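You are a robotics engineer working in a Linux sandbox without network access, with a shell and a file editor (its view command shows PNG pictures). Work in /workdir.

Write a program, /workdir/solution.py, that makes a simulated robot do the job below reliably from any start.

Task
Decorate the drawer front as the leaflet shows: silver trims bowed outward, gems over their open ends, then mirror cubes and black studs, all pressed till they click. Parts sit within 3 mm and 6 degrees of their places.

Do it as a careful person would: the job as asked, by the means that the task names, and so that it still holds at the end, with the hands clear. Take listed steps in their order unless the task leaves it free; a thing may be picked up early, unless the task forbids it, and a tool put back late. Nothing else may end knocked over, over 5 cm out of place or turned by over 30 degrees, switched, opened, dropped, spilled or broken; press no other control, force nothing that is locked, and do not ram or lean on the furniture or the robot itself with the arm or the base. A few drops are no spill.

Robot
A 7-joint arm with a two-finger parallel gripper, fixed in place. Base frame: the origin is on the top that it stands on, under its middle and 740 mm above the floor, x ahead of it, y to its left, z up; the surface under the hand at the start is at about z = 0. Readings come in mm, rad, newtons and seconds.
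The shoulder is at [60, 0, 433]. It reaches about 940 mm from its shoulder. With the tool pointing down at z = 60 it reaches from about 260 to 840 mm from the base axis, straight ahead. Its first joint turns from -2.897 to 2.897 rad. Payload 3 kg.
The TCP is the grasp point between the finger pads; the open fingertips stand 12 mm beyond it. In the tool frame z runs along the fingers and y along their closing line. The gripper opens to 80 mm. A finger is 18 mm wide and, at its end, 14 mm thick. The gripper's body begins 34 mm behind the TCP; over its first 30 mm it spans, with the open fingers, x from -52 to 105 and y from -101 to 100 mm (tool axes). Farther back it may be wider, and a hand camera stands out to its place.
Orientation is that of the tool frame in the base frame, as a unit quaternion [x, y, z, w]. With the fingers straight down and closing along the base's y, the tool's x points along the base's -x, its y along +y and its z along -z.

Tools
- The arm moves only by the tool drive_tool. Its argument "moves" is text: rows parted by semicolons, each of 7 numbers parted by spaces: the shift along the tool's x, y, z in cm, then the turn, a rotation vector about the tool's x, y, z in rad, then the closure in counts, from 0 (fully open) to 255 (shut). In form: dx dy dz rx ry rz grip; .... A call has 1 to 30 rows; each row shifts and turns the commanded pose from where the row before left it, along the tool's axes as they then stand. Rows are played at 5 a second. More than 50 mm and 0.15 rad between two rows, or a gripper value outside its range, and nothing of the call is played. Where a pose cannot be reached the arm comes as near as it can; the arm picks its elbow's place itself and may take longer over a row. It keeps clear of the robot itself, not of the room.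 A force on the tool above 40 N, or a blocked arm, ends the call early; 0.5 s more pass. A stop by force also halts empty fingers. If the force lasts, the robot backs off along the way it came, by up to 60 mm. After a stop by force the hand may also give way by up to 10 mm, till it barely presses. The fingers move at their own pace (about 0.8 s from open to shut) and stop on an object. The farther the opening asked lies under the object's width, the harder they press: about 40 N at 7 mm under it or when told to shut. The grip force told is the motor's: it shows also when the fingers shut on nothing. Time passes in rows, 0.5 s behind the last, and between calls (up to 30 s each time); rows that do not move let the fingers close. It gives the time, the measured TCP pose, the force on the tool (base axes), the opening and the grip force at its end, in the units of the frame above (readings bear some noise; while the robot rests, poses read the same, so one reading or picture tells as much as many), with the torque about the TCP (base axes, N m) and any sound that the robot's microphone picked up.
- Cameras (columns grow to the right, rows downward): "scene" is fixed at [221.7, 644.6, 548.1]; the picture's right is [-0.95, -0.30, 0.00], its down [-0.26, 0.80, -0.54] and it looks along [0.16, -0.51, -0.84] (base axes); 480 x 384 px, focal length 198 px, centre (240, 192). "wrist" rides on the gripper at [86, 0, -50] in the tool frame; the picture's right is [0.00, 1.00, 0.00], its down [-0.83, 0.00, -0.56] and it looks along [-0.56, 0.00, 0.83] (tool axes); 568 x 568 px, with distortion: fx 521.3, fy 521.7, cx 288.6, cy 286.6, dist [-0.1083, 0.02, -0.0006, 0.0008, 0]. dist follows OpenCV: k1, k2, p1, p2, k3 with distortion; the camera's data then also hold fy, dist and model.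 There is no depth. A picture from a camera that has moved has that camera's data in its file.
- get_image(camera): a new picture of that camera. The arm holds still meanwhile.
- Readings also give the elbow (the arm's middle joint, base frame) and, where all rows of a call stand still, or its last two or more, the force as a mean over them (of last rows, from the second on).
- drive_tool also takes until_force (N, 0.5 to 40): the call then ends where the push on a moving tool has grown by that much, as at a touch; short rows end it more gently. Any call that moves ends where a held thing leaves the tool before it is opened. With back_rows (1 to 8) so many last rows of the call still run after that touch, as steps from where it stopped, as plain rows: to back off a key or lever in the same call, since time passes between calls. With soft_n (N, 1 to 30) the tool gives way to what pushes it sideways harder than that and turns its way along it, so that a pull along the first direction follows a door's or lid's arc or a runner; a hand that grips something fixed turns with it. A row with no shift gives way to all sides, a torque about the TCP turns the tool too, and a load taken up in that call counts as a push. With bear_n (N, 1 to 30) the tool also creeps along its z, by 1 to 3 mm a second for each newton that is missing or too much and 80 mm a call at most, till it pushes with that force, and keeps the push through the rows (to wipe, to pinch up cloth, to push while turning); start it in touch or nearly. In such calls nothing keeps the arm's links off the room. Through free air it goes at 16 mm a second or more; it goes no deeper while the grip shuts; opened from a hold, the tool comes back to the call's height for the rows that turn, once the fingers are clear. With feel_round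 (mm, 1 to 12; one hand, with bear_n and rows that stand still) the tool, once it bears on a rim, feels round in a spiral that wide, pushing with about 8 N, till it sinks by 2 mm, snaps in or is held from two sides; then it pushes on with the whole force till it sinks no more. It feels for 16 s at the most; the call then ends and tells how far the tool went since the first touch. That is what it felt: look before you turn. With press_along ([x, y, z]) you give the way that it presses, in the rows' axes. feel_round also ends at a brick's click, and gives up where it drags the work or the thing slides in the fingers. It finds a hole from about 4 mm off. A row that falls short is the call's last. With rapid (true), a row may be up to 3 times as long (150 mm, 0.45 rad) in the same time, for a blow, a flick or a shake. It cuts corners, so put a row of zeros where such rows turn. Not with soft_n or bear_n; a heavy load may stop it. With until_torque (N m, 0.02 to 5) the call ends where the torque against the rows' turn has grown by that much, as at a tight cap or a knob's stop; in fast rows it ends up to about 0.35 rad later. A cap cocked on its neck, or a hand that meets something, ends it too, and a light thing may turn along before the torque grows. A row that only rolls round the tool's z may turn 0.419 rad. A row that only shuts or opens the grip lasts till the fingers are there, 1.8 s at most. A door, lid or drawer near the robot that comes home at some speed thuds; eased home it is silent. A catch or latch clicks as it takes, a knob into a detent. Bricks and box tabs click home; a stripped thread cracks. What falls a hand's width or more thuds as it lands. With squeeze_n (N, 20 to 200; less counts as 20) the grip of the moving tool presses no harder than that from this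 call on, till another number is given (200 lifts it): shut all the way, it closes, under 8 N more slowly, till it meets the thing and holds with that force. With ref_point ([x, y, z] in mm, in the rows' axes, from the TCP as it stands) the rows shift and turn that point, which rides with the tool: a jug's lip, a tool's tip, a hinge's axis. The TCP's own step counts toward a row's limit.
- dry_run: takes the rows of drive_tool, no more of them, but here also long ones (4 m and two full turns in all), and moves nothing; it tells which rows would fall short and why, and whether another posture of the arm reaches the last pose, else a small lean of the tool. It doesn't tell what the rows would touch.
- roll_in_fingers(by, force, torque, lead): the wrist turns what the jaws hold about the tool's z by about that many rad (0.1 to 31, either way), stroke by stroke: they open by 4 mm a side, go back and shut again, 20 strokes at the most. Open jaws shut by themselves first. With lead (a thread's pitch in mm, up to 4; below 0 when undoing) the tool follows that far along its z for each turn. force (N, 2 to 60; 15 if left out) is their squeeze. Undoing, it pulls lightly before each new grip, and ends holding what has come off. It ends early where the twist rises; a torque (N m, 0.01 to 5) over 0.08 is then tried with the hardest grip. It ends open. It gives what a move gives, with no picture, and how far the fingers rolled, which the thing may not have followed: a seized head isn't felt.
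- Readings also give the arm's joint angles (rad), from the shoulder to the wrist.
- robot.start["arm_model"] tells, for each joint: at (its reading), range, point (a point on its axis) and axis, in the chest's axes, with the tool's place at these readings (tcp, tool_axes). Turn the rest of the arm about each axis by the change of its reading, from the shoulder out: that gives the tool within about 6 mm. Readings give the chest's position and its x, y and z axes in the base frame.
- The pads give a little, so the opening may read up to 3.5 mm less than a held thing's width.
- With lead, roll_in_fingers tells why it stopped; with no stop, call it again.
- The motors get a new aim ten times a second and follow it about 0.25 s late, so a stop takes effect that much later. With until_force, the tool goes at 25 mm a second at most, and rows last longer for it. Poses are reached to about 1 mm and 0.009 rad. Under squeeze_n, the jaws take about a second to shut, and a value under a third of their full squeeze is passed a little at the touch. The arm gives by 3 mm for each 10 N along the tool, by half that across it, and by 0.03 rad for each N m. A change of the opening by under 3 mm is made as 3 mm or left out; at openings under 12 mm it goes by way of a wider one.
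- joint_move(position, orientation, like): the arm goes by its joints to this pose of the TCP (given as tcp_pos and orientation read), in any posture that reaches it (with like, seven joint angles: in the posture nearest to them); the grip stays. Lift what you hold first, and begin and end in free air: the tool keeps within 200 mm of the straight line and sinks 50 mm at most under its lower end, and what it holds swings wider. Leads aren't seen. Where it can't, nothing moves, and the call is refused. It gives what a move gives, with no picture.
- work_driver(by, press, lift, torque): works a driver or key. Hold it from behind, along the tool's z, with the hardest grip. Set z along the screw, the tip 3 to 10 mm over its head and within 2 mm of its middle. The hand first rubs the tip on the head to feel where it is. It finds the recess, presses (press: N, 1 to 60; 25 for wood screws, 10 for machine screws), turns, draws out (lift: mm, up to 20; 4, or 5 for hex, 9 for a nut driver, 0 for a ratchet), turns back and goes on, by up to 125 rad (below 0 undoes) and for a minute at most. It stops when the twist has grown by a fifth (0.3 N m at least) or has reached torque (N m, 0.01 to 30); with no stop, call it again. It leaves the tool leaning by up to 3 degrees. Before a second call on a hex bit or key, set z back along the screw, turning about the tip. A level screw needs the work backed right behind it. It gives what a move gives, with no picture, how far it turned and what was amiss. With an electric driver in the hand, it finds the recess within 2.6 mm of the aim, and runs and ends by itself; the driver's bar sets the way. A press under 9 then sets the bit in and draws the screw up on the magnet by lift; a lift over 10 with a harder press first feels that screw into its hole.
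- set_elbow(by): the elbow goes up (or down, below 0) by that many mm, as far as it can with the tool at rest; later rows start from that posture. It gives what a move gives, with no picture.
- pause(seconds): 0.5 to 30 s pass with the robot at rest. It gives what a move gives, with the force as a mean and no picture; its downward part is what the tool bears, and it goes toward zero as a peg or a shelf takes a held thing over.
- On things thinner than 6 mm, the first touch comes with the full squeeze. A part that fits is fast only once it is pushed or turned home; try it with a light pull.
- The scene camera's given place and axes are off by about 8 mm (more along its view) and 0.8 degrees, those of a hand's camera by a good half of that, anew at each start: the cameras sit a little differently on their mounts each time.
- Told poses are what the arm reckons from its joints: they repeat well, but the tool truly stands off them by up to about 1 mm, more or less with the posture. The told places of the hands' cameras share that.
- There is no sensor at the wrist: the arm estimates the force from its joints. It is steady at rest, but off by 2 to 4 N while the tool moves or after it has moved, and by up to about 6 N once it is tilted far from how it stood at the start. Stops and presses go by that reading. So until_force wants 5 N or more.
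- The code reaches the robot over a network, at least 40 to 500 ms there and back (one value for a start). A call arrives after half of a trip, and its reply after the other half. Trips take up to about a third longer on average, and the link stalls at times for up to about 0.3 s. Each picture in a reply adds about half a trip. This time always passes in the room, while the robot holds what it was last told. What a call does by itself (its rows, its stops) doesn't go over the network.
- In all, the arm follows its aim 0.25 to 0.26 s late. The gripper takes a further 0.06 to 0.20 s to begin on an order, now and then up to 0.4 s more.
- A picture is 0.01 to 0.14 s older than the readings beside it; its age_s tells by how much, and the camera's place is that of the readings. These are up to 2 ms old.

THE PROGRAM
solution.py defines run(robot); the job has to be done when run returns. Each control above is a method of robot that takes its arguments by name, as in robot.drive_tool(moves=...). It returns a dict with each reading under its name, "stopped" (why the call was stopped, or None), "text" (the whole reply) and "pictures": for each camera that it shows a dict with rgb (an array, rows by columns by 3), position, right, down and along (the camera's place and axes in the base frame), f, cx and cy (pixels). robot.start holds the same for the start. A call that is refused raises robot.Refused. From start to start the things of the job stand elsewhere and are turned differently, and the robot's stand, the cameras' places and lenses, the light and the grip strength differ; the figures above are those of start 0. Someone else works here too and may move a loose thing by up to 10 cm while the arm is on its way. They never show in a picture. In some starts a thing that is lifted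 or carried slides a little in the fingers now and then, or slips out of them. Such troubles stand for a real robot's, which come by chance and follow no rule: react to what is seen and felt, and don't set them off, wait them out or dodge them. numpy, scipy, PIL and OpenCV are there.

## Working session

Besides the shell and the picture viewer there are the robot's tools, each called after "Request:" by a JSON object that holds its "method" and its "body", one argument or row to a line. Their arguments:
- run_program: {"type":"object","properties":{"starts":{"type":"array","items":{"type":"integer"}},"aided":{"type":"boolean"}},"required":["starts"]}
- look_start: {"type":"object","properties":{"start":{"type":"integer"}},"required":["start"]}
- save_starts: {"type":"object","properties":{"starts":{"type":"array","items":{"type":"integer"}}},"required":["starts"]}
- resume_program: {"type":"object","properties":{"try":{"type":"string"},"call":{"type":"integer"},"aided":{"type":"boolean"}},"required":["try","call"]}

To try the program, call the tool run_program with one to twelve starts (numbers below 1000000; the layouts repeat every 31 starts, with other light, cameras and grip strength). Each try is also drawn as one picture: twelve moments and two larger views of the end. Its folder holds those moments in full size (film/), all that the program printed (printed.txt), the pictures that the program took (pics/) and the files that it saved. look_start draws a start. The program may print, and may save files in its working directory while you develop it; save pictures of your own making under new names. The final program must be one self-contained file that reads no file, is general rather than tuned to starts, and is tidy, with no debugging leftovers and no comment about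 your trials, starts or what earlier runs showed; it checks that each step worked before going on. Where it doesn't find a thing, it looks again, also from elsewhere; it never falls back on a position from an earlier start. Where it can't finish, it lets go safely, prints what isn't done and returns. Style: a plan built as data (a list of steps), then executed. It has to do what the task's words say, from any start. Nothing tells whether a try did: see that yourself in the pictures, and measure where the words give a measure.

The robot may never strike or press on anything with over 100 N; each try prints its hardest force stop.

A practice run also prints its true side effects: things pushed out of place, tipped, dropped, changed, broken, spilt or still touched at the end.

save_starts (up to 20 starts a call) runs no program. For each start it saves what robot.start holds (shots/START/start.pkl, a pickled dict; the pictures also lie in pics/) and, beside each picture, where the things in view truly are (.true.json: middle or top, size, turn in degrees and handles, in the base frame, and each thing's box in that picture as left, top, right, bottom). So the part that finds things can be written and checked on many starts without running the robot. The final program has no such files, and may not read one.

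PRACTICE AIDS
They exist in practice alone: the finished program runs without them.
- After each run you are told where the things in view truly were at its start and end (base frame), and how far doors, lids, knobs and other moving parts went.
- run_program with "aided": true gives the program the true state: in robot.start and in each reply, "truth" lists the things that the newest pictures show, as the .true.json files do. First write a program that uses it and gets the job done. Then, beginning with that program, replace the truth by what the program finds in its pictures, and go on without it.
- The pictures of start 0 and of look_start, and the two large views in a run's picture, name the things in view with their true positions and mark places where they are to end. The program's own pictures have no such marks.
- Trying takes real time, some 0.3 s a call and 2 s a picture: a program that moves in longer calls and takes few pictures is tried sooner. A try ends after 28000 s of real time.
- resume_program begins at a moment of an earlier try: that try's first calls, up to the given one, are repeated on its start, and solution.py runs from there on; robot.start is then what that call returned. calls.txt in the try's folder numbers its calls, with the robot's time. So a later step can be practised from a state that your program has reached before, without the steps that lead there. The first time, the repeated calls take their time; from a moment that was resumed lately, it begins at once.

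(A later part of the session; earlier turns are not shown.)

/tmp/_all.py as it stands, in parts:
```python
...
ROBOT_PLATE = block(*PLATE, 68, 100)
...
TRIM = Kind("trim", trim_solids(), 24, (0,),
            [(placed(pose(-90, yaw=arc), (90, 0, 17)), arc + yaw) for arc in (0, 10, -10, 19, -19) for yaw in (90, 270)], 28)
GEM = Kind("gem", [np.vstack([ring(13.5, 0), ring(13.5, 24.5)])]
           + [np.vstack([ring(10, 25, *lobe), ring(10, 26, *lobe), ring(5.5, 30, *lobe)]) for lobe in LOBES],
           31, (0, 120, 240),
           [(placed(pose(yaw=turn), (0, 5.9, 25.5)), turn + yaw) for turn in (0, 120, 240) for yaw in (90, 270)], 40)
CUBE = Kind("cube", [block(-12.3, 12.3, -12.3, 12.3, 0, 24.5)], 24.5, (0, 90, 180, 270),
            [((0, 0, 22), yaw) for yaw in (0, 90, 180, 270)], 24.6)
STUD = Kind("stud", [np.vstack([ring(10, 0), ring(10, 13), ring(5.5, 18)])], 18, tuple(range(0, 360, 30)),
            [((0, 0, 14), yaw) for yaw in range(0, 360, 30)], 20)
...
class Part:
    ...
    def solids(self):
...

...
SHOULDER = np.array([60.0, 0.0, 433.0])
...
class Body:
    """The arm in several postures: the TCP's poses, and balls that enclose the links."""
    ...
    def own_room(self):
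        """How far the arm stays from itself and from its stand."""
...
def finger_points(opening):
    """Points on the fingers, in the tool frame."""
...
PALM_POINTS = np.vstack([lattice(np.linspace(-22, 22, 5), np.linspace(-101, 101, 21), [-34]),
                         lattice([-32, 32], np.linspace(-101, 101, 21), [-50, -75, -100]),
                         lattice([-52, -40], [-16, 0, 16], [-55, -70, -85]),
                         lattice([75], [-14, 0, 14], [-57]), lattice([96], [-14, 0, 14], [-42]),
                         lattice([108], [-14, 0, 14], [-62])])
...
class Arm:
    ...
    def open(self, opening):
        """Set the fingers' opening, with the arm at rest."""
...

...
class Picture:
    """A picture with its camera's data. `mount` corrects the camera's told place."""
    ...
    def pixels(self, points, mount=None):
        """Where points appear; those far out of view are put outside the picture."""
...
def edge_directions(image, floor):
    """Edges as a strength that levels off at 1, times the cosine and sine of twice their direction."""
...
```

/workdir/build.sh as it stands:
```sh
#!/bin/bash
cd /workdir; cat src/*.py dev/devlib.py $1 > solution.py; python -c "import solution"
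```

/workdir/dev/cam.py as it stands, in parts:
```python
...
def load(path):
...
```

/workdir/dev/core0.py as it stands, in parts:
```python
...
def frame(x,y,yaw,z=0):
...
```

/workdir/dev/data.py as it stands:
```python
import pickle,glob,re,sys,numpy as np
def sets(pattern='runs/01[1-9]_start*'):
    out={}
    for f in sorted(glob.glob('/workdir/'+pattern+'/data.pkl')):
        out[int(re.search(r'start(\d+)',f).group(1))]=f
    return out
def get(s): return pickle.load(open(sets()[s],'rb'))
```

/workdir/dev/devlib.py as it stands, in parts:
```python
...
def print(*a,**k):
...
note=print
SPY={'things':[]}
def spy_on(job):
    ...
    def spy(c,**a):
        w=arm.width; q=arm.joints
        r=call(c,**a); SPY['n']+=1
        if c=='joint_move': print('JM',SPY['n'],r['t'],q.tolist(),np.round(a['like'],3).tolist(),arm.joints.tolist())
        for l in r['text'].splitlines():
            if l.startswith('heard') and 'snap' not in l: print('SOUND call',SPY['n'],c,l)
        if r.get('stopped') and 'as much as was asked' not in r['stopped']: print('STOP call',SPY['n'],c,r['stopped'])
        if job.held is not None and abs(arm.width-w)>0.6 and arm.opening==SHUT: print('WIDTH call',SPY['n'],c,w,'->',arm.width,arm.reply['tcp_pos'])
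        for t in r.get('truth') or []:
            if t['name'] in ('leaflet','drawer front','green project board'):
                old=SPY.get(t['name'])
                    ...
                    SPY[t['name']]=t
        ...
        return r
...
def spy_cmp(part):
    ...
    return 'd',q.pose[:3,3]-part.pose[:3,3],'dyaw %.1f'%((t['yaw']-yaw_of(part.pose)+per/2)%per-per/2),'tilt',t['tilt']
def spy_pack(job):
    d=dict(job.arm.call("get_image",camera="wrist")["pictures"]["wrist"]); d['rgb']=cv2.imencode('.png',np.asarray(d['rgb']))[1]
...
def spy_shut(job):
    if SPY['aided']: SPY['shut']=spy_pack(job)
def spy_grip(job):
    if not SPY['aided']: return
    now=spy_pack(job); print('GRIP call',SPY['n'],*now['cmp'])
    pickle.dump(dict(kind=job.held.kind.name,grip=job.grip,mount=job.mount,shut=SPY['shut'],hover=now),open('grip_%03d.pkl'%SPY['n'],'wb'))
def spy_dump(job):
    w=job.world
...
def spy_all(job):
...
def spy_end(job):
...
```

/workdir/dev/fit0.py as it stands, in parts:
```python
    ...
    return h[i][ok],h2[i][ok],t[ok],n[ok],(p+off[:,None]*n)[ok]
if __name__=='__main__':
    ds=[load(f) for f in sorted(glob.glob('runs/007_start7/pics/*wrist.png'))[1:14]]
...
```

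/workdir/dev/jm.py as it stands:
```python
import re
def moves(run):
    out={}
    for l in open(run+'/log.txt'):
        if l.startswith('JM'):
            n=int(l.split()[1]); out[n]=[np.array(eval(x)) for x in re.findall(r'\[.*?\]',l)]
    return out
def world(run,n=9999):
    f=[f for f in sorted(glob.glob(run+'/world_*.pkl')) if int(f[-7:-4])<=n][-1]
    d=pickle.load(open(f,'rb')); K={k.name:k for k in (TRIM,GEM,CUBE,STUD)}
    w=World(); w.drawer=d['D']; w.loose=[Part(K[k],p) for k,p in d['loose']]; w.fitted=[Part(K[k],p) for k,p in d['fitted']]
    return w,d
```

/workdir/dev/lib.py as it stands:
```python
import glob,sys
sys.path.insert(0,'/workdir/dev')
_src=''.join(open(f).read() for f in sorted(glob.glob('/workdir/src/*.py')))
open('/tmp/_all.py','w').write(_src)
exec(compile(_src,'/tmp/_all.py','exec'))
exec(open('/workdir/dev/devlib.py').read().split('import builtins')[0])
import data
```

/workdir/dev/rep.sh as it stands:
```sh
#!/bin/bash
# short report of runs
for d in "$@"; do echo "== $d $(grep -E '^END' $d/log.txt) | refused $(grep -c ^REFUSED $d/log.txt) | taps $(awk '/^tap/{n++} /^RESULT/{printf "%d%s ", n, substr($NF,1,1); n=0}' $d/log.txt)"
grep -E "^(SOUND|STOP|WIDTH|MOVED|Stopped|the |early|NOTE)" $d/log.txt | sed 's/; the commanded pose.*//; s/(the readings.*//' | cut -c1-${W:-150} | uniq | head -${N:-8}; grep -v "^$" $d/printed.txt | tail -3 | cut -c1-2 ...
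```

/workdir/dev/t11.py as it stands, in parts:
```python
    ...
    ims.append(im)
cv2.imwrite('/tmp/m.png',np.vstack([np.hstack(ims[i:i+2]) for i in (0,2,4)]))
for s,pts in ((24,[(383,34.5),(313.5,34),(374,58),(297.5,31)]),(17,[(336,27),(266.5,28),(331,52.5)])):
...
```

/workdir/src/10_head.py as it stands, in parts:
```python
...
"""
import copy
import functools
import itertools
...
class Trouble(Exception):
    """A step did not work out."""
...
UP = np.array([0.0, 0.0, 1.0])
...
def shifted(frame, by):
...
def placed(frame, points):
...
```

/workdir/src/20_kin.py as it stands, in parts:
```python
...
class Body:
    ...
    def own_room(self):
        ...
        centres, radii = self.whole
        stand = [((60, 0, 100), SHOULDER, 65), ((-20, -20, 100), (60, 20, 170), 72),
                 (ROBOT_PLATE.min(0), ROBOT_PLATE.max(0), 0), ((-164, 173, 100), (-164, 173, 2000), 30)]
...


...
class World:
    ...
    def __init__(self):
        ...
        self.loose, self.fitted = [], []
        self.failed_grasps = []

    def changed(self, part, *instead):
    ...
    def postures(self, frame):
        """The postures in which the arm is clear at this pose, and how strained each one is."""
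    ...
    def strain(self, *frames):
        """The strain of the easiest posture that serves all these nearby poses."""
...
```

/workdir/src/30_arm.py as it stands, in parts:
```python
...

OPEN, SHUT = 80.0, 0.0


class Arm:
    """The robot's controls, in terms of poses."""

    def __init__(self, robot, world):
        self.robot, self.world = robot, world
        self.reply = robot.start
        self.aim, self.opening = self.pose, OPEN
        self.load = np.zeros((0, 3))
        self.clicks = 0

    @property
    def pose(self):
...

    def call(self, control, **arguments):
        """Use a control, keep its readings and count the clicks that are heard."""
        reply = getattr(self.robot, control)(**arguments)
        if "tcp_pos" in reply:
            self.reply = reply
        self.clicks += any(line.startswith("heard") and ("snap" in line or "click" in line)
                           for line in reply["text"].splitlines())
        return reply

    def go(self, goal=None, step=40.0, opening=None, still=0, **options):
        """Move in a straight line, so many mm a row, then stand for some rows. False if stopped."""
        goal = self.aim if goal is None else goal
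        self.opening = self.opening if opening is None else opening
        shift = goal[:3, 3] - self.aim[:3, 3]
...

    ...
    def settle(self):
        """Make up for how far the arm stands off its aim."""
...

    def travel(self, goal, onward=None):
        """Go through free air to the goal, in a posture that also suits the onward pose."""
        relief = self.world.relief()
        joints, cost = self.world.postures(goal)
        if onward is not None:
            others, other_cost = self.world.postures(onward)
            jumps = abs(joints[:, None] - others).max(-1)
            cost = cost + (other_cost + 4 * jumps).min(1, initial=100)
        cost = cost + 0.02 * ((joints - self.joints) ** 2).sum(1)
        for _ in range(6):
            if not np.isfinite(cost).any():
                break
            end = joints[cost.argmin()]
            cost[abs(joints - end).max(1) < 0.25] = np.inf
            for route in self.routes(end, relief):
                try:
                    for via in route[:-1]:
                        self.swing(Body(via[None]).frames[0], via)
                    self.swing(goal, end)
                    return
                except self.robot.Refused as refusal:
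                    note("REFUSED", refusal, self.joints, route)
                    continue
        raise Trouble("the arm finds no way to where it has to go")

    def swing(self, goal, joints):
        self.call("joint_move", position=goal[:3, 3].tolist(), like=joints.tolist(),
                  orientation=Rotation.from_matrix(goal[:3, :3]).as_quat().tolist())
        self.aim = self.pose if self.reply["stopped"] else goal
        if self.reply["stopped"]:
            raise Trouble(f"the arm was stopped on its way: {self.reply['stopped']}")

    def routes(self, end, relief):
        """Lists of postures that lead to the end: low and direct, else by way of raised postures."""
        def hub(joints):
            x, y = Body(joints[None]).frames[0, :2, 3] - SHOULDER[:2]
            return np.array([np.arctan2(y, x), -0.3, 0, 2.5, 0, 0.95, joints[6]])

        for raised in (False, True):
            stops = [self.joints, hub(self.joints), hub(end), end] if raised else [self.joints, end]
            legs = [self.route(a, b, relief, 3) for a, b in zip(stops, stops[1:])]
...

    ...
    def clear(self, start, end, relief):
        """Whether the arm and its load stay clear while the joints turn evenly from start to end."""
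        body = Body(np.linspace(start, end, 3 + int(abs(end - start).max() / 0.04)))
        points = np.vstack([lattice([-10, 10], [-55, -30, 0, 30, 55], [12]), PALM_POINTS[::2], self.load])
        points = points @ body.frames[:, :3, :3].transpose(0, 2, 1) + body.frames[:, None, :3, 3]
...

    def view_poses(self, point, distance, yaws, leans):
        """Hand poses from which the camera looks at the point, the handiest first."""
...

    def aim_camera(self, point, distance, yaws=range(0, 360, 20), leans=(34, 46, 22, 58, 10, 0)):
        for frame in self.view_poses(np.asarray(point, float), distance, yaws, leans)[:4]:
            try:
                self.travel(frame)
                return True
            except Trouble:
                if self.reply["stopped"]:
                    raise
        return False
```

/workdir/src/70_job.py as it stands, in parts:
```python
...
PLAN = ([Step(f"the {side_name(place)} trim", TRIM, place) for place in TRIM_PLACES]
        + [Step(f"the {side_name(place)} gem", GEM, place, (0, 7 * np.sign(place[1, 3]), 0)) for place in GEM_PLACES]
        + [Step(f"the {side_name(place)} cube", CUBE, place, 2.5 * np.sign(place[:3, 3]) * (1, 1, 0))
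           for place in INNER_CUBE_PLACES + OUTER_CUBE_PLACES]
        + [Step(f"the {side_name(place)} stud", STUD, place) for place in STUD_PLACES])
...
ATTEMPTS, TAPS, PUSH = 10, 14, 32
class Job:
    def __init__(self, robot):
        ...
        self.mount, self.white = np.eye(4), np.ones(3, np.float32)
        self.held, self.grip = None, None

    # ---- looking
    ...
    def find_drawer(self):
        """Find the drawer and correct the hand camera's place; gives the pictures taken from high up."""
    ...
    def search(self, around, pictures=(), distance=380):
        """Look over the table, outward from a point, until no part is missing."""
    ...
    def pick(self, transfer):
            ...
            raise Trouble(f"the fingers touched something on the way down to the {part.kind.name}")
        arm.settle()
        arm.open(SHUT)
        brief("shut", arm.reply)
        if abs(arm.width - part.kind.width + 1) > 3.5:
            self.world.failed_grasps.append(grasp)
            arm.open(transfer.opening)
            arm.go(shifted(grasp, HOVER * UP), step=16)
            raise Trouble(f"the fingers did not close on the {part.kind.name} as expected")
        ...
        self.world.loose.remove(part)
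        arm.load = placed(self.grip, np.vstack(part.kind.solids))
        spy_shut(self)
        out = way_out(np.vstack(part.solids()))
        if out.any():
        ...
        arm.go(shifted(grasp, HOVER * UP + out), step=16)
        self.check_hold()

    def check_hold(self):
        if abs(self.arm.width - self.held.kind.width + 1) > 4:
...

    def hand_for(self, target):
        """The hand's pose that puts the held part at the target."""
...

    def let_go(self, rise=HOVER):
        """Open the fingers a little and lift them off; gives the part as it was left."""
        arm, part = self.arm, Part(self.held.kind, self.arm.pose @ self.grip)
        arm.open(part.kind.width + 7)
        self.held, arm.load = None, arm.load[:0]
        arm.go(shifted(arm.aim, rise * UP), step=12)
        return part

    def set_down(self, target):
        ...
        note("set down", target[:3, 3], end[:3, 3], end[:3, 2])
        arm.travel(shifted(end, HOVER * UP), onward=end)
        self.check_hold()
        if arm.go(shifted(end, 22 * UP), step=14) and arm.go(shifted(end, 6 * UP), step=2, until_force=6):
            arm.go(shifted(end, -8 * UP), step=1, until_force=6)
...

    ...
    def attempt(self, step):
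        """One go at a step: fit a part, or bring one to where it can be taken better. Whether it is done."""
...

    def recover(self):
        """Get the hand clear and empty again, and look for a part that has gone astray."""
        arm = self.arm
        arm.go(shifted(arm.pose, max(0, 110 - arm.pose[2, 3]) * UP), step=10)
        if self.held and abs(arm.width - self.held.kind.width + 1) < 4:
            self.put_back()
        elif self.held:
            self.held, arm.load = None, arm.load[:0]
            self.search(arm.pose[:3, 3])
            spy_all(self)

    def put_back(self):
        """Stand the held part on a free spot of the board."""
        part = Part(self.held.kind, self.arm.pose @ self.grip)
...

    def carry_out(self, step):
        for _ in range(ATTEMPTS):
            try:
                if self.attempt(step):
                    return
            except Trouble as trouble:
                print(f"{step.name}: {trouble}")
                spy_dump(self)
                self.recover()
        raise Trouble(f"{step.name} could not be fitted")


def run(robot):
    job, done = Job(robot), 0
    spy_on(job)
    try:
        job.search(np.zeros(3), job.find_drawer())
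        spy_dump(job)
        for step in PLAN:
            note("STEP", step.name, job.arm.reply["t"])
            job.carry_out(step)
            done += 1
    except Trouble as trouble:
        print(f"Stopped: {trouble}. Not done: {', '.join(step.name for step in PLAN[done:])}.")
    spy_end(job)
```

```bash
cd /workdir && cat > dev/t17.py <<'E'
exec(open('/workdir/dev/lib.py').read())
exec(open('/workdir/dev/jm.py').read())
Q=[]
for run in sorted(glob.glob('runs/02[135]_*')):
    for n,(a,like,b) in moves(run).items():
        if abs(like-b).max()<0.1: Q.append(b)
Q=np.array(Q)
t=open('runs/025_start24/log.txt').read()
R=np.array([eval(re.findall(r'array\(\[(.*?)\]\)',l)[-1]) for l in re.findall(r'REFUSED.*',t)])
def feats(Q):
    b=Body(Q); F=b.frames
    pts=np.vstack([finger_points(40)[::7],PALM_POINTS]); P=pts@F[:,:3,:3].transpose(0,2,1)+F[:,None,:3,3]
    d=np.linalg.norm(P-np.clip(P,ROBOT_PLATE.min(0),ROBOT_PLATE.max(0)),axis=-1); nf=len(finger_points(40)[::7])
    ax=np.linalg.norm(P-np.clip(P,(60,0,100),SHOULDER),axis=-1)
    return np.c_[F[:,:3,3],d[:,:nf].min(1),d[:,nf:].min(1),ax.min(1),b.own_room(),Q[:,3:6],F[:,:3,2]]
np.set_printoptions(precision=1)
f=feats(R); print('refused'); print(np.unique((f[:,:7]/6).round(),axis=0)[:8]*6); print(f[:2])
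f=feats(Q)
for c in (3,4,5,6): print('ok by',c); print(f[np.argsort(f[:,c])[:3]])
E
python dev/t17.py
```

```text
refused
[[192. -18. 102.  30.  48.  90.  18.]
 [192. -18. 102.  36.  48.  90.  18.]
 [192. -18. 102.  36.  48.  96.  18.]
 [192. -12. 102.  30.  48.  90.  18.]
 [192. -12. 102.  36.  48.  90.  18.]
 [198. -18. 102.  36.  48.  96.  18.]
 [198. -18. 102.  36.  48.  96.  24.]
 [198. -18. 102.  36.  54.  96.  24.]]
[[195.1 -15.  100.6  36.   49.2  93.5  19.6   3.   -2.1   0.1  -0.2   0.   -1. ]
 [195.1 -15.  100.6  36.   49.2  93.5  19.6   3.   -2.1   0.1  -0.2   0.   -1. ]]
ok by 3
[[192.7 181.6 101.6  32.2  54.  144.2  59.    2.9   1.2   0.4  -0.3   0.   -0.9]
 [193.5 182.7 102.9  32.9  55.8 145.8  60.7   2.9   1.1   0.3  -0.3  -0.   -0.9]
 [195.2 183.2 101.1  34.6  55.6 147.3  60.8   2.9   1.2   0.3  -0.3   0.   -0.9]]
ok by 4
[[ 269.  -127.9   88.8   71.6   18.5  162.3   25.8    2.7    0.1    0.6    0.1    0.8   -0.6]
 [ 260.2  229.8   98.5   73.1   36.   229.1   43.3    2.8    0.2    0.1    0.    -0.2   -1. ]
 [ 259.4  229.1   98.7   73.1   36.5  228.4   43.3    2.8   -0.8    0.1   -0.    -0.2   -1. ]]
ok by 5
[[194.2 132.1 105.4  36.8  45.8 106.5  38.7   2.9  -2.2   0.2  -0.    0.   -1. ]
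 [207.6  42.4  89.3  48.6  51.1 109.2  33.7   2.9   2.1   0.   -0.2   0.   -1. ]
 [194.3  82.5 101.1  35.3  48.8 111.5  30.2   2.9  -2.1   0.   -0.2  -0.   -1. ]]
ok by 6
[[ 269.  -127.9   88.8   71.6   18.5  162.3   25.8    2.7    0.1    0.6    0.1    0.8   -0.6]
 [ 223.7  -89.6   87.7   54.    44.1  156.8   29.5    3.    -1.     0.3   -0.3    0.2   -0.9]
 [ 194.3   82.5  101.1   35.3   48.8  111.5   30.2    2.9   -2.1    0.    -0.2   -0.    -1. ]]
```

```bash
cd /workdir && sed -i 's/stand = \[((60, 0, 100), SHOULDER, 65)/stand = [((60, 0, 100), SHOULDER, 84)/' src/20_kin.py && python dev/t15.py && python dev/t17.py | head -14 && (python dev/t6.py 0 1 2 3 4 5 6 7 8 9 10 11 12 13 14 > /tmp/a.txt & python dev/t6.py 15 16 17 18 19 20 21 22 23 24 25 26 27 28 30 > /tmp/b.txt; wait; cat /tmp/a.txt /tmp/b.txt)
```

```text
3 [ 146.22 -201.02  433.  ]
[196.68 -16.1   26.  ]
90 40 short 0.0 strain 1.38/1.90 [-0.05  0.55 -0.03  2.87 -0.09  0.42  0.02] [8.85] min|q5| 0.01
270 -20 short 3.9 strain 1.47/2.68 [-0.04  0.64  0.29  2.88  1.47 -0.1   1.91] [29.35] min|q5| 1.38
270 -10 short 0.0 strain 2.95/3.20 [-0.73  0.62  0.18  2.83 -2.23  0.25 -1.47] [15.72] min|q5| 2.09
refused
[[192. -18. 102.  30.  48.  90.   6.]
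 [192. -18. 102.  36.  48.  90.   6.]
 [192. -18. 102.  36.  48.  96.   6.]
 [192. -12. 102.  30.  48.  90.   6.]
 [192. -12. 102.  36.  48.  90.   6.]
 [198. -18. 102.  36.  48.  96.   6.]
 [198. -18. 102.  36.  48.  96.  12.]
 [198. -18. 102.  36.  54.  96.  12.]]
[[195.1 -15.  100.6  36.   49.2  93.5   8.    3.   -2.1   0.1  -0.2   0.   -1. ]
 [195.1 -15.  100.6  36.   49.2  93.5   8.    3.   -2.1   0.1  -0.2   0.   -1. ]]
ok by 3
[[192.7 181.6 101.6  32.2  54.  144.2  59.    2.9   1.2   0.4  -0.3   0.   -0.9]
 [193.5 182.7 102.9  32.9  55.8 145.8  60.7   2.9   1.1   0.3  -0.3  -0.   -0.9]
0 5s t3.9/26 t0.4/0 g2.3/0 g3.3/10 g0.4/0 g0.6/0 c1.1/10 c0.8/10 c0.5/10 c1.1/10 s2.6/20 s0.0/0
1 4s t2.4/20 t0.4/0 g1.1/10 g1.9/10 g2.7/26 g1.0/0 c0.2/0 c0.4/0 c0.0/0 c0.0/0 s2.4/10 s1.6/20
2 4s t3.1/30 t0.4/0 g1.4/10 g4.1/10 g0.6/0 g0.7/0 c0.2/0 c0.4/0 c0.0/0 c0.0/0 s2.5/10 s4.2/30
3 6s t2.9/26 t0.4/0 g1.2/0 g3.6/30 g0.7/0 g0.6/0 c0.7/10 c0.6/10 c0.5/0 c0.8/0 s2.2/20 s0.0/0
4 8s t3.3/26 t0.4/0 g1.8/10 g3.3/10 g0.7/0 [move 2.8 50>26] g0.6/0 c1.1/0 c0.9/10 c0.5/10 c1.0/10 s2.3/20 s0.0/0
5 8s t1.3/10 [push [209.  43.  27.] [46.  0.  0.]] t2.3/10 g1.0/0 g2.8/20 g1.8/20 [move 9.7 10>53] g0.6/0 c0.2/0 c0.5/0 c0.0/0 c0.1/0 s2.5/10 s0.1/0
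6 6s t3.0/26 t0.3/0 g1.0/10 g2.7/20 g0.5/0 g0.8/10 c0.3/0 c0.4/0 c0.0/0 c0.1/0 s2.1/10 s1.4/20
7 6s t3.4/26 t0.4/0 g1.4/10 g3.2/10 g0.7/0 g0.6/10 c0.6/10 c0.9/0 c0.1/0 c0.4/0 s2.5/20 s0.0/0
8 6s t3.3/26 t0.4/0 g1.4/10 g3.5/10 g0.4/0 g0.6/0 c1.1/10 c0.8/10 c0.5/10 c1.0/10 s2.7/26 s0.1/0
9 5s t3.0/26 t0.2/0 g1.8/20 g2.5/20 g1.8/20 [move 3.1 50>26] g0.6/0 c0.2/0 c0.4/0 c0.0/0 c0.0/0 s2.5/10 s0.6/10
10 4s t3.0/26 t0.4/0 g1.2/10 g3.7/10 g0.4/0 g4.6/30 c0.2/0 c0.4/0 c0.0/0 c0.0/0 s2.5/10 s0.0/0
11 6s t3.0/26 t0.4/0 g1.3/10 g2.4/20 g0.5/0 g0.8/10 c0.2/0 c0.3/0 c0.1/0 c0.0/0 s2.1/10 s0.0/0
12 5s t3.4/26 t0.3/0 g1.6/0 g4.2/0 g0.6/0 [move 2.9 50>26] g0.7/0 c0.5/10 c0.4/0 c0.1/0 c0.4/0 s2.6/26 s0.0/0
13 4s t3.1/30 t0.4/0 g1.3/20 g2.6/20 g1.5/10 g0.4/0 c0.2/0 c0.3/0 c0.0/0 c0.1/0 s2.5/10 -
14 6s t3.4/26 t0.3/0 g1.1/10 g3.4/30 g0.4/0 g0.8/0 c0.5/10 c0.4/0 c0.2/0 c0.4/0 s2.2/20 s0.0/0
15 5s t3.3/26 t0.4/0 g2.1/0 g3.2/10 [move 2.9 50>26] g0.6/0 - c1.1/10 c0.8/10 c0.6/10 c1.0/10 s2.7/26 s0.0/0
16 3s t3.3/26 t0.3/0 g2.0/0 g3.8/10 g0.4/0 [move 2.8 50>26] g0.6/0 c1.1/10 c0.8/10 c0.5/10 c1.1/0 - -
17 5s t1.9/20 t0.0/0 g0.4/0 g1.5/0 g0.5/0 g5.0/40 c0.2/0 c0.8/0 c0.0/0 c0.0/0 s1.6/10 s2.0/20
18 6s t3.3/26 t0.4/0 g1.8/0 g3.5/10 g0.8/0 [move 2.9 50>26] g0.6/0 c1.8/0 c0.8/10 c0.5/10 c1.0/10 s1.2/10 -
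19 5s t3.0/26 t0.4/0 g2.1/20 g2.8/20 g0.8/0 g3.5/30 c0.2/0 c0.4/0 c0.3/0 c0.0/0 s2.5/10 s0.1/0
20 5s t3.3/20 t0.4/0 g1.4/0 g2.8/20 g0.4/0 g0.8/10 c0.4/10 c0.4/0 c0.0/0 c0.2/0 s0.7/0 -
21 5s t3.0/26 t0.4/0 g1.2/10 g2.8/10 g0.8/10 [move 3.9 50>26] g0.6/0 c0.2/0 c0.4/0 c0.0/0 c0.1/0 s2.6/10 s0.4/10
22 4s t3.0/26 t2.1/0 g1.3/0 g2.4/20 g0.4/0 g0.6/0 c0.2/0 c0.4/0 c0.0/0 c0.0/0 s0.4/10 -
23 2s t3.0/26 t0.4/0 g1.6/0 g3.5/20 g0.4/0 - c0.2/0 c0.4/0 c0.0/0 c0.0/0 - -
24 5s t3.1/30 t0.4/0 g1.6/10 g4.2/10 - - c2.2/10 c2.1/10 c1.2/10 - - -
25 5s t3.0/26 t0.4/0 g1.1/10 g3.2/20 g0.7/0 - c0.2/0 c0.4/0 c0.1/0 c0.0/0 s2.1/10 -
26 3s t2.5/26 t0.4/0 g0.8/0 g2.0/10 g4.5/30 [move 2.1 40>23] g0.5/0 c0.2/0 c0.3/0 c0.0/0 c0.0/0 s0.3/0 -
27 6s t3.4/26 t0.4/0 g1.2/10 g3.0/10 g0.8/10 [move 2.9 50>26] g0.7/0 c0.5/10 c0.4/0 c0.1/0 c0.6/0 s2.6/26 s0.0/0
28 5s t4.6/10 t0.4/0 g1.0/10 g3.9/30 g0.8/10 g3.5/30 c0.4/0 c0.6/0 c0.0/0 c0.0/0 s1.8/10 s0.0/0
30 4s t3.4/26 t0.4/0 g1.5/10 g3.9/30 g0.8/0 g0.9/0 c0.4/10 c0.4/0 c0.1/0 c0.4/10 s1.1/10 -
```

```bash
cd /workdir && cat > dev/t18.py <<'E'
exec(open('/workdir/dev/lib.py').read())
ims=[]; n=0
for f in sorted(glob.glob('runs/025_*/grip_*.pkl')):
    d=pickle.load(open(f,'rb'))
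    if d['kind']!='gem': continue
    n+=1
    if n%4!=1 and '26/grip_141' not in f: continue
    pair=[cv2.imdecode(d[k]['pic']['rgb'],1)[...,::-1][170:470,135:435] for k in ('shut','hover')]
    im=np.ascontiguousarray(np.vstack(pair)); cv2.putText(im,f[14:-4],(3,20),0,0.6,(0,0,255),2); ims.append(im)
a=cv2.imread('runs/023_start4/pics/250_wrist.png')[170:470,135:435]
ims=ims[:5]+[ims[-4]] ; print(n,len(ims))
cv2.imwrite('/tmp/m.png',np.hstack(ims[:5]+[np.vstack([a,a*0])]))
E
python dev/t18.py
```

```text
32 6
```

View /tmp/m.png

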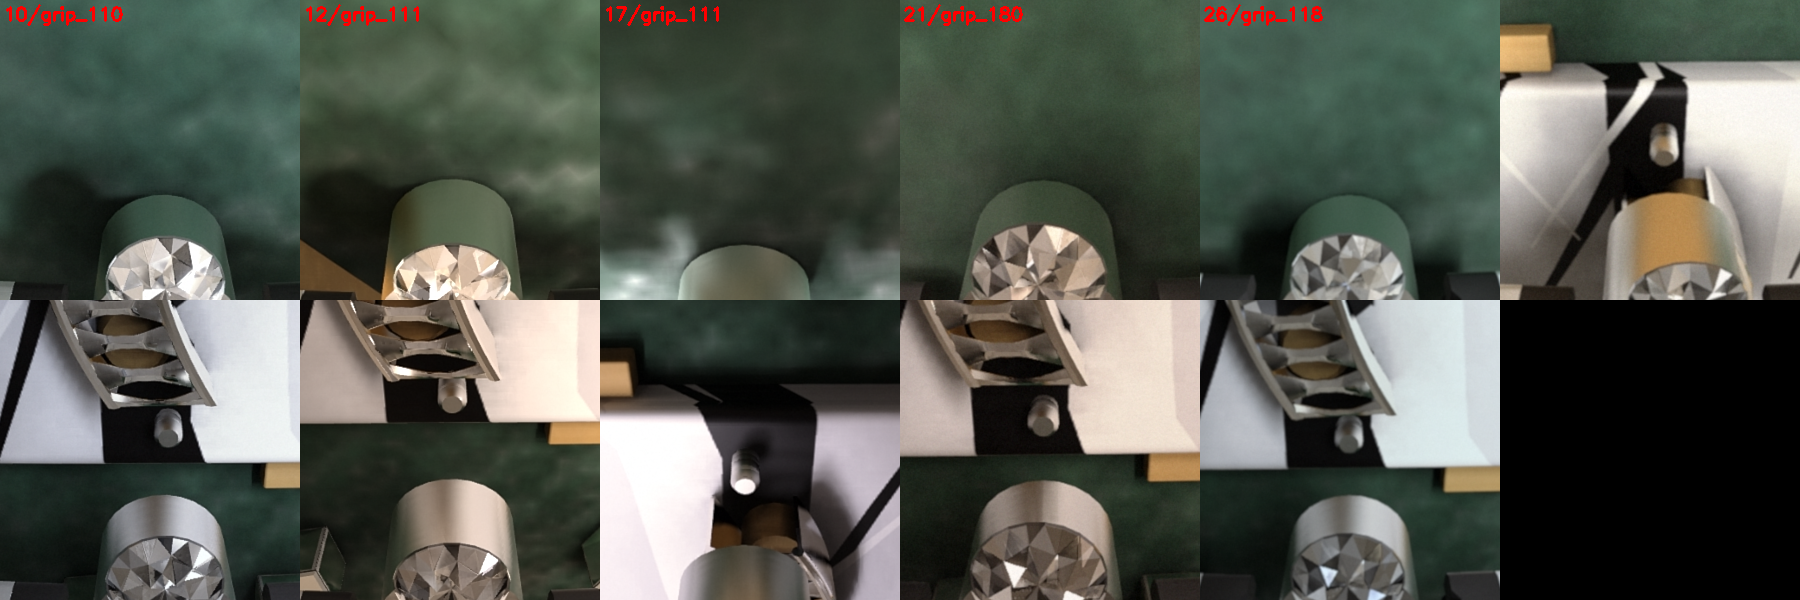

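```bash
cd /workdir && sed -i 's/\[170:470,135:435\]/[328:568,135:435]/g' dev/t18.py && python dev/t18.py
```

```text
32 6
```

View /tmp/m.png

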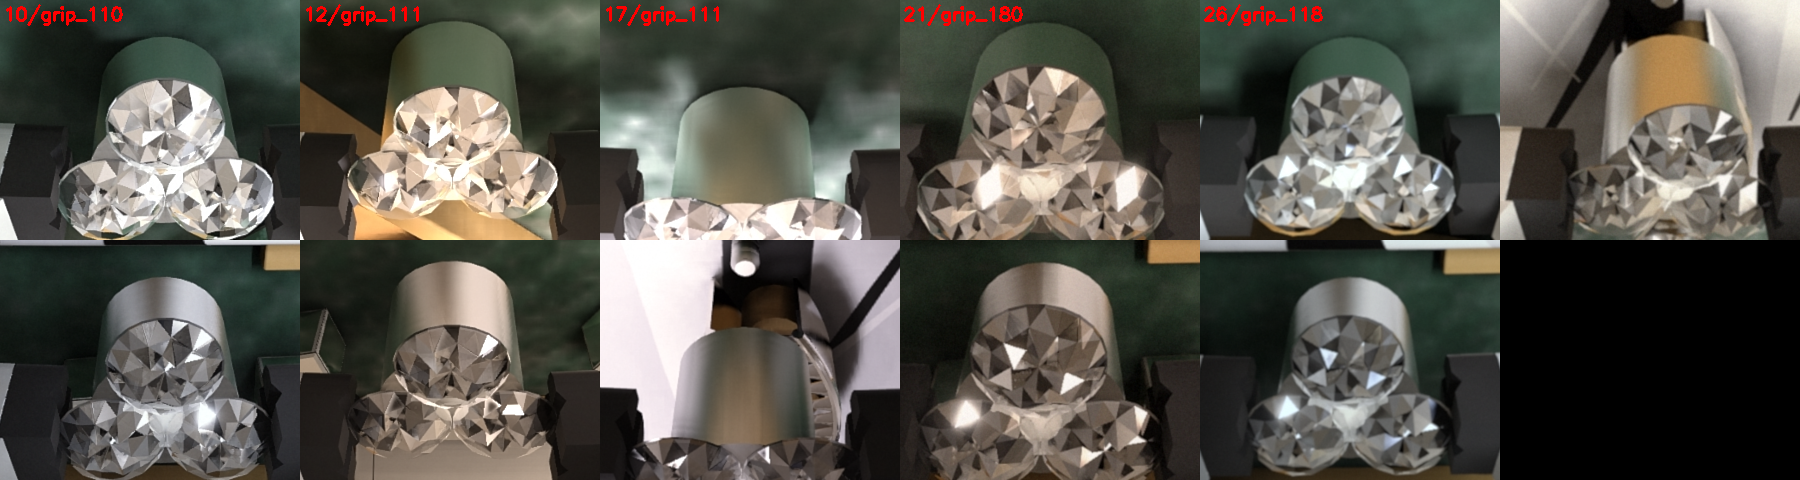

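```bash
cd /workdir && cat > dev/t19.py <<'E'
exec(open('/workdir/dev/lib.py').read())
def load(d,k):
    p=dict(d[k]['pic']); p['rgb']=cv2.imdecode(p['rgb'],1); return Picture(p,d['mount'])
def field(pic):
    logs=cv2.GaussianBlur(np.log(pic.rgb.mean(-1)+20),(0,0),1.2)
    return np.stack(edge_directions(logs,0.02),-1).astype(np.float32)
def slide(a,b,solids):
    mask=np.zeros(a.rgb.shape[:2],np.float32)
    for solid in solids: cv2.fillConvexPoly(mask,cv2.convexHull(a.pixels(solid).round().astype(np.int32)),1)
    mask=cv2.dilate(mask,np.ones((9,1)))
    x,y,w,h=cv2.boundingRect(np.uint8(mask)); R=30
    after=np.pad(field(b),((R,R),(R,R),(0,0)))[y:y+h+2*R,x:x+w+2*R]
    out=[]
    for turn in range(-12,13,3):
        M=cv2.getRotationMatrix2D((x+w/2,y+h/2),turn,1)
        t=copy.copy(a); t.rgb=cv2.warpAffine(a.rgb,M,mask.shape[::-1],borderMode=cv2.BORDER_REPLICATE)
        pat=(field(t)*cv2.warpAffine(mask,M,mask.shape[::-1])[...,None])[y:y+h,x:x+w]
        sc=cv2.matchTemplate(after,pat,cv2.TM_CCORR)/(pat**2).sum()
        _,s,_,(u,v)=cv2.minMaxLoc(sc); out.append((s,turn,u-R,v-R))
        if turn==0: z=sc[R-4:R+5,R-4:R+5].max(); sc[R-7:R+8,R-7:R+8]=0; far=sc.max()
    return max(out),z,max([far]+[o[0] for o in out if abs(o[1])>3])
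if __name__=='__main__':
  K={k.name:k for k in (TRIM,GEM,CUBE,STUD)}; res={k:[] for k in K}
  for f in sorted(glob.glob('runs/025_*/grip_*.pkl')):
    d=pickle.load(open(f,'rb')); a,b=load(d,'shut'),load(d,'hover')
    part=Part(K[d['kind']],d['shut']['pose']@d['grip'])
    best,z,far=slide(a,b,part.solids()); res[d['kind']].append((z,far))
    if best[1] or max(abs(best[2]),abs(best[3]))>2: print(f[9:-4],d['kind'],np.array(best),'z %.2f far %.2f'%(z,far),*d['hover']['cmp'])
  for k,v in res.items():
    v=np.array(v); print(k,len(v),'z',np.sort(v[:,0])[[0,1,2,len(v)//2]],'ratio',np.sort(v[:,0]/v[:,1])[[0,1,2,3,len(v)//2]])
E
time python dev/t19.py
```

```text
start26/grip_141 gem [ 0.26  0.    0.   -5.  ] z 0.26 far 0.24 d [ 0.89 -0.71 -3.72] dyaw -0.1 tilt 7
start8/grip_285 cube [  0.51   0.     0.   -16.  ] z 0.39 far 0.51 d [ 1.04 -0.1  -3.2 ] dyaw -0.0 tilt 1
start8/grip_317 stud [ 0.35 -3.    0.   -1.  ] z 0.32 far 0.29 d [1.42 0.72 0.4 ] dyaw 0.0 tilt 1
trim 20 z [0.29 0.3  0.33 0.53] ratio [1.4  1.41 1.43 1.45 1.57]
gem 32 z [0.26 0.32 0.4  0.51] ratio [1.08 1.84 2.14 2.43 3.07]
cube 28 z [0.39 0.53 0.58 0.68] ratio [0.77 1.21 1.24 1.26 1.43]
stud 13 z [0.32 0.4  0.4  0.51] ratio [1.12 1.22 1.28 1.31 1.4 ]
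real	0m19.443s
user	0m19.887s
sys	0m1.861s
```

```bash
cd /workdir && python - <<'E'
def sub(p,old,new,count=1):
    s=open(p).read(); assert old in s,(p,old[:60]); open(p,'w').write(s.replace(old,new,count))
def between(p,a,b,new):
    s=open(p).read(); i=s.index(a); j=s.index(b,i) if b else len(s); open(p,'w').write(s[:i]+new+s[j:])
A='src/30_arm.py'
sub(A,'''        self.load = np.zeros((0, 3))
        self.clicks = 0
''','''        self.load, self.load_width = NO_LOAD, 0.0   # the held part's points in the tool frame, and its width
        self.clicks = 0
''')
sub(A,'''OPEN, SHUT = 80.0, 0.0
''','''OPEN, SHUT = 80.0, 0.0
NO_LOAD = np.zeros((0, 3))


def stand_off(frame):
    """The same pose, a little higher and farther from the robot's base."""
    outward = (frame[:3, 3] - SHOULDER) * (1, 1, 0)
    return shifted(frame, 40 * (outward / np.linalg.norm(outward) + UP))
''')
between(A,'    def call(self','    def go(self','''    def call(self, control, **arguments):
        """Use a control, keep its readings, count the clicks that are heard and watch the hold."""
        reply = getattr(self.robot, control)(**arguments)
        if "tcp_pos" in reply:
            self.reply = reply
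        self.clicks += any(line.startswith("heard") and ("snap" in line or "click" in line)
                           for line in reply["text"].splitlines())
        if len(self.load) and (self.width < self.load_width - 4 or "left the tool" in str(reply.get("stopped"))):
            self.aim, self.load = self.pose, NO_LOAD
            raise Trouble("the part slipped out of the fingers")
        return reply

''')
between(A,'    def travel(self','    def routes(self','''    def travel(self, goal, onward=None):
        """Go through free air to the goal; a cramped start or end is left or entered in a straight line."""
        for leave in (False, True):
            if leave and self.world.strain(self.aim, stand_off(self.aim)) < np.inf:
                self.go(stand_off(self.aim), step=12)
            if self.swing_to(goal, onward) or (self.swing_to(stand_off(goal), goal) and self.go(goal, step=12)):
                return
        raise Trouble("the arm finds no way to where it has to go")

    def swing_to(self, goal, onward=None):
        """Go to the goal by the joints, in a posture that also suits the onward pose. False if there is no way."""
        relief = self.world.relief()
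        joints, cost = self.world.postures(goal)
        if onward is not None:
            others, other_cost = self.world.postures(onward)
            jumps = abs(joints[:, None] - others).max(-1)
            cost = cost + (other_cost + 4 * jumps).min(1, initial=100)
        cost = cost + 0.02 * ((joints - self.joints) ** 2).sum(1)
        for _ in range(4):
            if not np.isfinite(cost).any():
                break
            end = joints[cost.argmin()]
            cost[abs(joints - end).max(1) < 0.25] = np.inf
            for route in self.routes(end, relief):
                try:
                    for via in route[:-1]:
                        self.swing(Body(via[None]).frames[0], via)
                    self.swing(goal, end)
                    return True
                except self.robot.Refused as refusal:
                    note("REFUSED", refusal, self.joints, route)
                    break
        return False

    def swing(self, goal, joints):
        """One move by the joints. If something stops the arm, it goes back and shuns that posture from then on."""
        def move(frame, like):
            reply = self.call("joint_move", position=frame[:3, 3].tolist(), like=like.tolist(),
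                              orientation=Rotation.from_matrix(frame[:3, :3]).as_quat().tolist())
            self.aim = self.pose if reply["stopped"] else frame
            return reply["stopped"]

        start = self.pose, self.joints
        stopped = move(goal, joints)
        if stopped:
            self.world.blocked.append(self.joints)
            move(*start)
            raise Trouble(f"the arm was stopped on its way: {stopped}")

''')
sub(A,'''        body = Body(np.linspace(start, end, 3 + int(abs(end - start).max() / 0.04)))
''','''        path = np.linspace(start, end, 3 + int(abs(end - start).max() / 0.04))
        for blocked in self.world.blocked:
            distance = abs(path - blocked)[:, :6].max(1)
            if distance.min() < min(0.2, distance[0] - 0.01):
                return False
        body = Body(path)
''')
between(A,'    def aim_camera(self',None,'''    def aim_camera(self, point, distance, yaws=range(0, 360, 20), leans=(34, 46, 22, 58, 10, 0)):
        """Bring the camera that far from the point, looking at it. False if there is no way."""
        frames = self.view_poses(np.asarray(point, float), distance, yaws, leans)[:4]
        if any(self.swing_to(frame) for frame in frames):
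            return True
        return bool(frames) and self.back_out() and any(self.swing_to(frame) for frame in frames)

    def back_out(self):
        """Rise a little, away from the base. False if the arm has no room for that."""
        goal = stand_off(self.aim)
        return len(self.world.postures(goal)[0]) > 0 and self.go(goal, step=12)
''')
between(A,'    def travel(self','    def swing_to(self','''    def travel(self, goal, onward=None):
        """Go through free air to the goal; a cramped start or end is left or entered in a straight line."""
        def arrive():
            return self.swing_to(goal, onward) or (self.swing_to(stand_off(goal), goal) and self.go(goal, step=12))

        if not (arrive() or (self.back_out() and arrive())):
            raise Trouble("the arm finds no way to where it has to go")

''')
sub('src/20_kin.py','        self.failed_grasps = []\n','        self.failed_grasps, self.blocked = [], []\n')

open('src/50_parts.py','a').write('''

def has_slid(before, after, part):
    """Whether the held part's edges show elsewhere in the second of two pictures from the hand."""
    def edges(image):
        shades = cv2.GaussianBlur(np.log(image + 20), (0, 0), 1.2)
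        return np.stack(edge_directions(shades, 0.02), -1).astype(np.float32)

    grey, reach = before.rgb.mean(-1), 30
    mask = np.zeros(grey.shape, np.float32)
    for solid in part.solids():
        cv2.fillConvexPoly(mask, cv2.convexHull(before.pixels(solid).round().astype(np.int32)), 1)
    mask = cv2.dilate(mask, np.ones((9, 1)))
    x, y, width, height = cv2.boundingRect(np.uint8(mask))
    field = np.pad(edges(after.rgb.mean(-1)), ((reach,), (reach,), (0,)))[y:y + height + 2 * reach, x:x + width + 2 * reach]
    scores = []
    for turn in (0, 6, -6, 9, -9, 12, -12):
        warp = cv2.getRotationMatrix2D((x + width / 2, y + height / 2), turn, 1)
        image, weight = (cv2.warpAffine(layer, warp, grey.shape[::-1], borderMode=cv2.BORDER_REPLICATE) for layer in (grey, mask))
        pattern = (edges(image) * weight[..., None])[y:y + height, x:x + width]
        scores.append(cv2.matchTemplate(field, pattern, cv2.TM_CCORR) / (pattern ** 2).sum())
    in_place = scores[0][reach - 4:reach + 5, reach - 4:reach + 5].max()
    scores[0][reach - 7:reach + 8, reach - 7:reach + 8] = 0
    note("slide %s %.2f %.2f" % (part.kind.name, in_place, in_place / np.max(scores)))
    return in_place < (1.35 if part.kind is GEM else 1.03) * np.max(scores)
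''')
J='src/70_job.py'
sub(J,"        self.held, self.grip = None, None\n","        self.held, self.grip, self.grip_picture = None, None, None\n")
sub(J,'''        arm.load = placed(self.grip, np.vstack(part.kind.solids))
        spy_shut(self)
''','''        arm.load, arm.load_width = placed(self.grip, np.vstack(part.kind.solids)), arm.width
        self.grip_picture = self.picture()
''')
between(J,'''        self.check_hold()

    def check_hold''','    def hand_for','''
''')
sub(J,'''        arm.open(part.kind.width + 7)
        self.held, arm.load = None, arm.load[:0]
''','''        self.held, arm.load = None, NO_LOAD
        arm.open(part.kind.width + 7)
''')
sub(J,'''onward=end)
        self.check_hold()
''','''onward=end)
''')
sub(J,'''            arm.settle()
            free = arm.force
''','''            arm.settle()
            picture = self.picture()
            spy_grip(self)
            if has_slid(self.grip_picture, picture, self.held):
                raise Trouble(f"the {self.held.kind.name} has slid in the fingers")
            free = arm.force
''')
sub(J,'''            self.check_hold()
            misses''','''            misses''')
sub(J,'''        self.check_hold()
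        spy_grip(self)
''','')
between(J,'    def recover(self)','    def put_back','''    def recover(self):
        """Get the hand clear and empty again, and look for a part that has slipped out."""
        arm = self.arm
        if arm.pose[2, 3] < 80:
            arm.go(shifted(arm.pose, (105 - arm.pose[2, 3]) * UP), step=10)
        if len(arm.load):
            self.put_back()
        elif self.held:
            self.held = None
            self.search(arm.pose[:3, 3])
            spy_all(self)

''')
between(J,'    def carry_out(self',None,'''    def carry_out(self, step):
        for _ in range(ATTEMPTS):
            try:
                self.recover()
                if self.attempt(step):
                    return
            except Trouble as trouble:
                print(f"{step.name}: {trouble}")
                spy_dump(self)
        raise Trouble(f"{step.name} could not be fitted")

    def withdraw(self):
        """Set down what is still held and lift the open hand clear of the work."""
        arm = self.arm
        with contextlib.suppress(Trouble):
            if len(arm.load):
                self.recover()
        with contextlib.suppress(Trouble):
            if len(arm.load):
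                arm.go(shifted(arm.aim, -arm.aim[2, 3] * UP), step=2, until_force=6)
                self.let_go()
        arm.go(shifted(arm.aim, max(0, 110 - arm.aim[2, 3]) * UP), step=12)
        arm.open(OPEN)
        arm.back_out()


def run(robot):
    job, done = Job(robot), 0
    spy_on(job)
    try:
        job.search(np.zeros(3), job.find_drawer())
        spy_dump(job)
        for step in PLAN:
            note("STEP", step.name, job.arm.reply["t"])
            job.carry_out(step)
            done += 1
        print("All parts are fitted.")
    except Trouble as trouble:
        print(f"Stopped: {trouble}. Not done: {', '.join(step.name for step in PLAN[done:])}.")
    job.withdraw()
    spy_end(job)
''')
sub('src/10_head.py','import copy\n','import contextlib\nimport copy\n')
D='dev/devlib.py'
between(D,'def spy_pack','def spy_dump','''def spy_grip(job):
    if SPY['aided']: print('GRIP call',SPY['n'],*spy_cmp(Part(job.held.kind,job.arm.pose@job.grip)))
''')
sub(D,"        r=call(c,**a); SPY['n']+=1\n","        SPY['n']+=1\n        try: r=call(c,**a)\n        except Trouble:\n            print('DROP call',SPY['n'],c,arm.reply['t'],arm.reply['tcp_pos'],arm.width); raise\n        except Exception:\n            SPY['n']-=1; raise\n")
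E
sed -i 's/(SOUND|STOP|/(DROP|SOUND|STOP|/' dev/rep.sh; ./build.sh; grep -n "check_hold\|spy_shut" src/*.py
```

```text
(no output)
```

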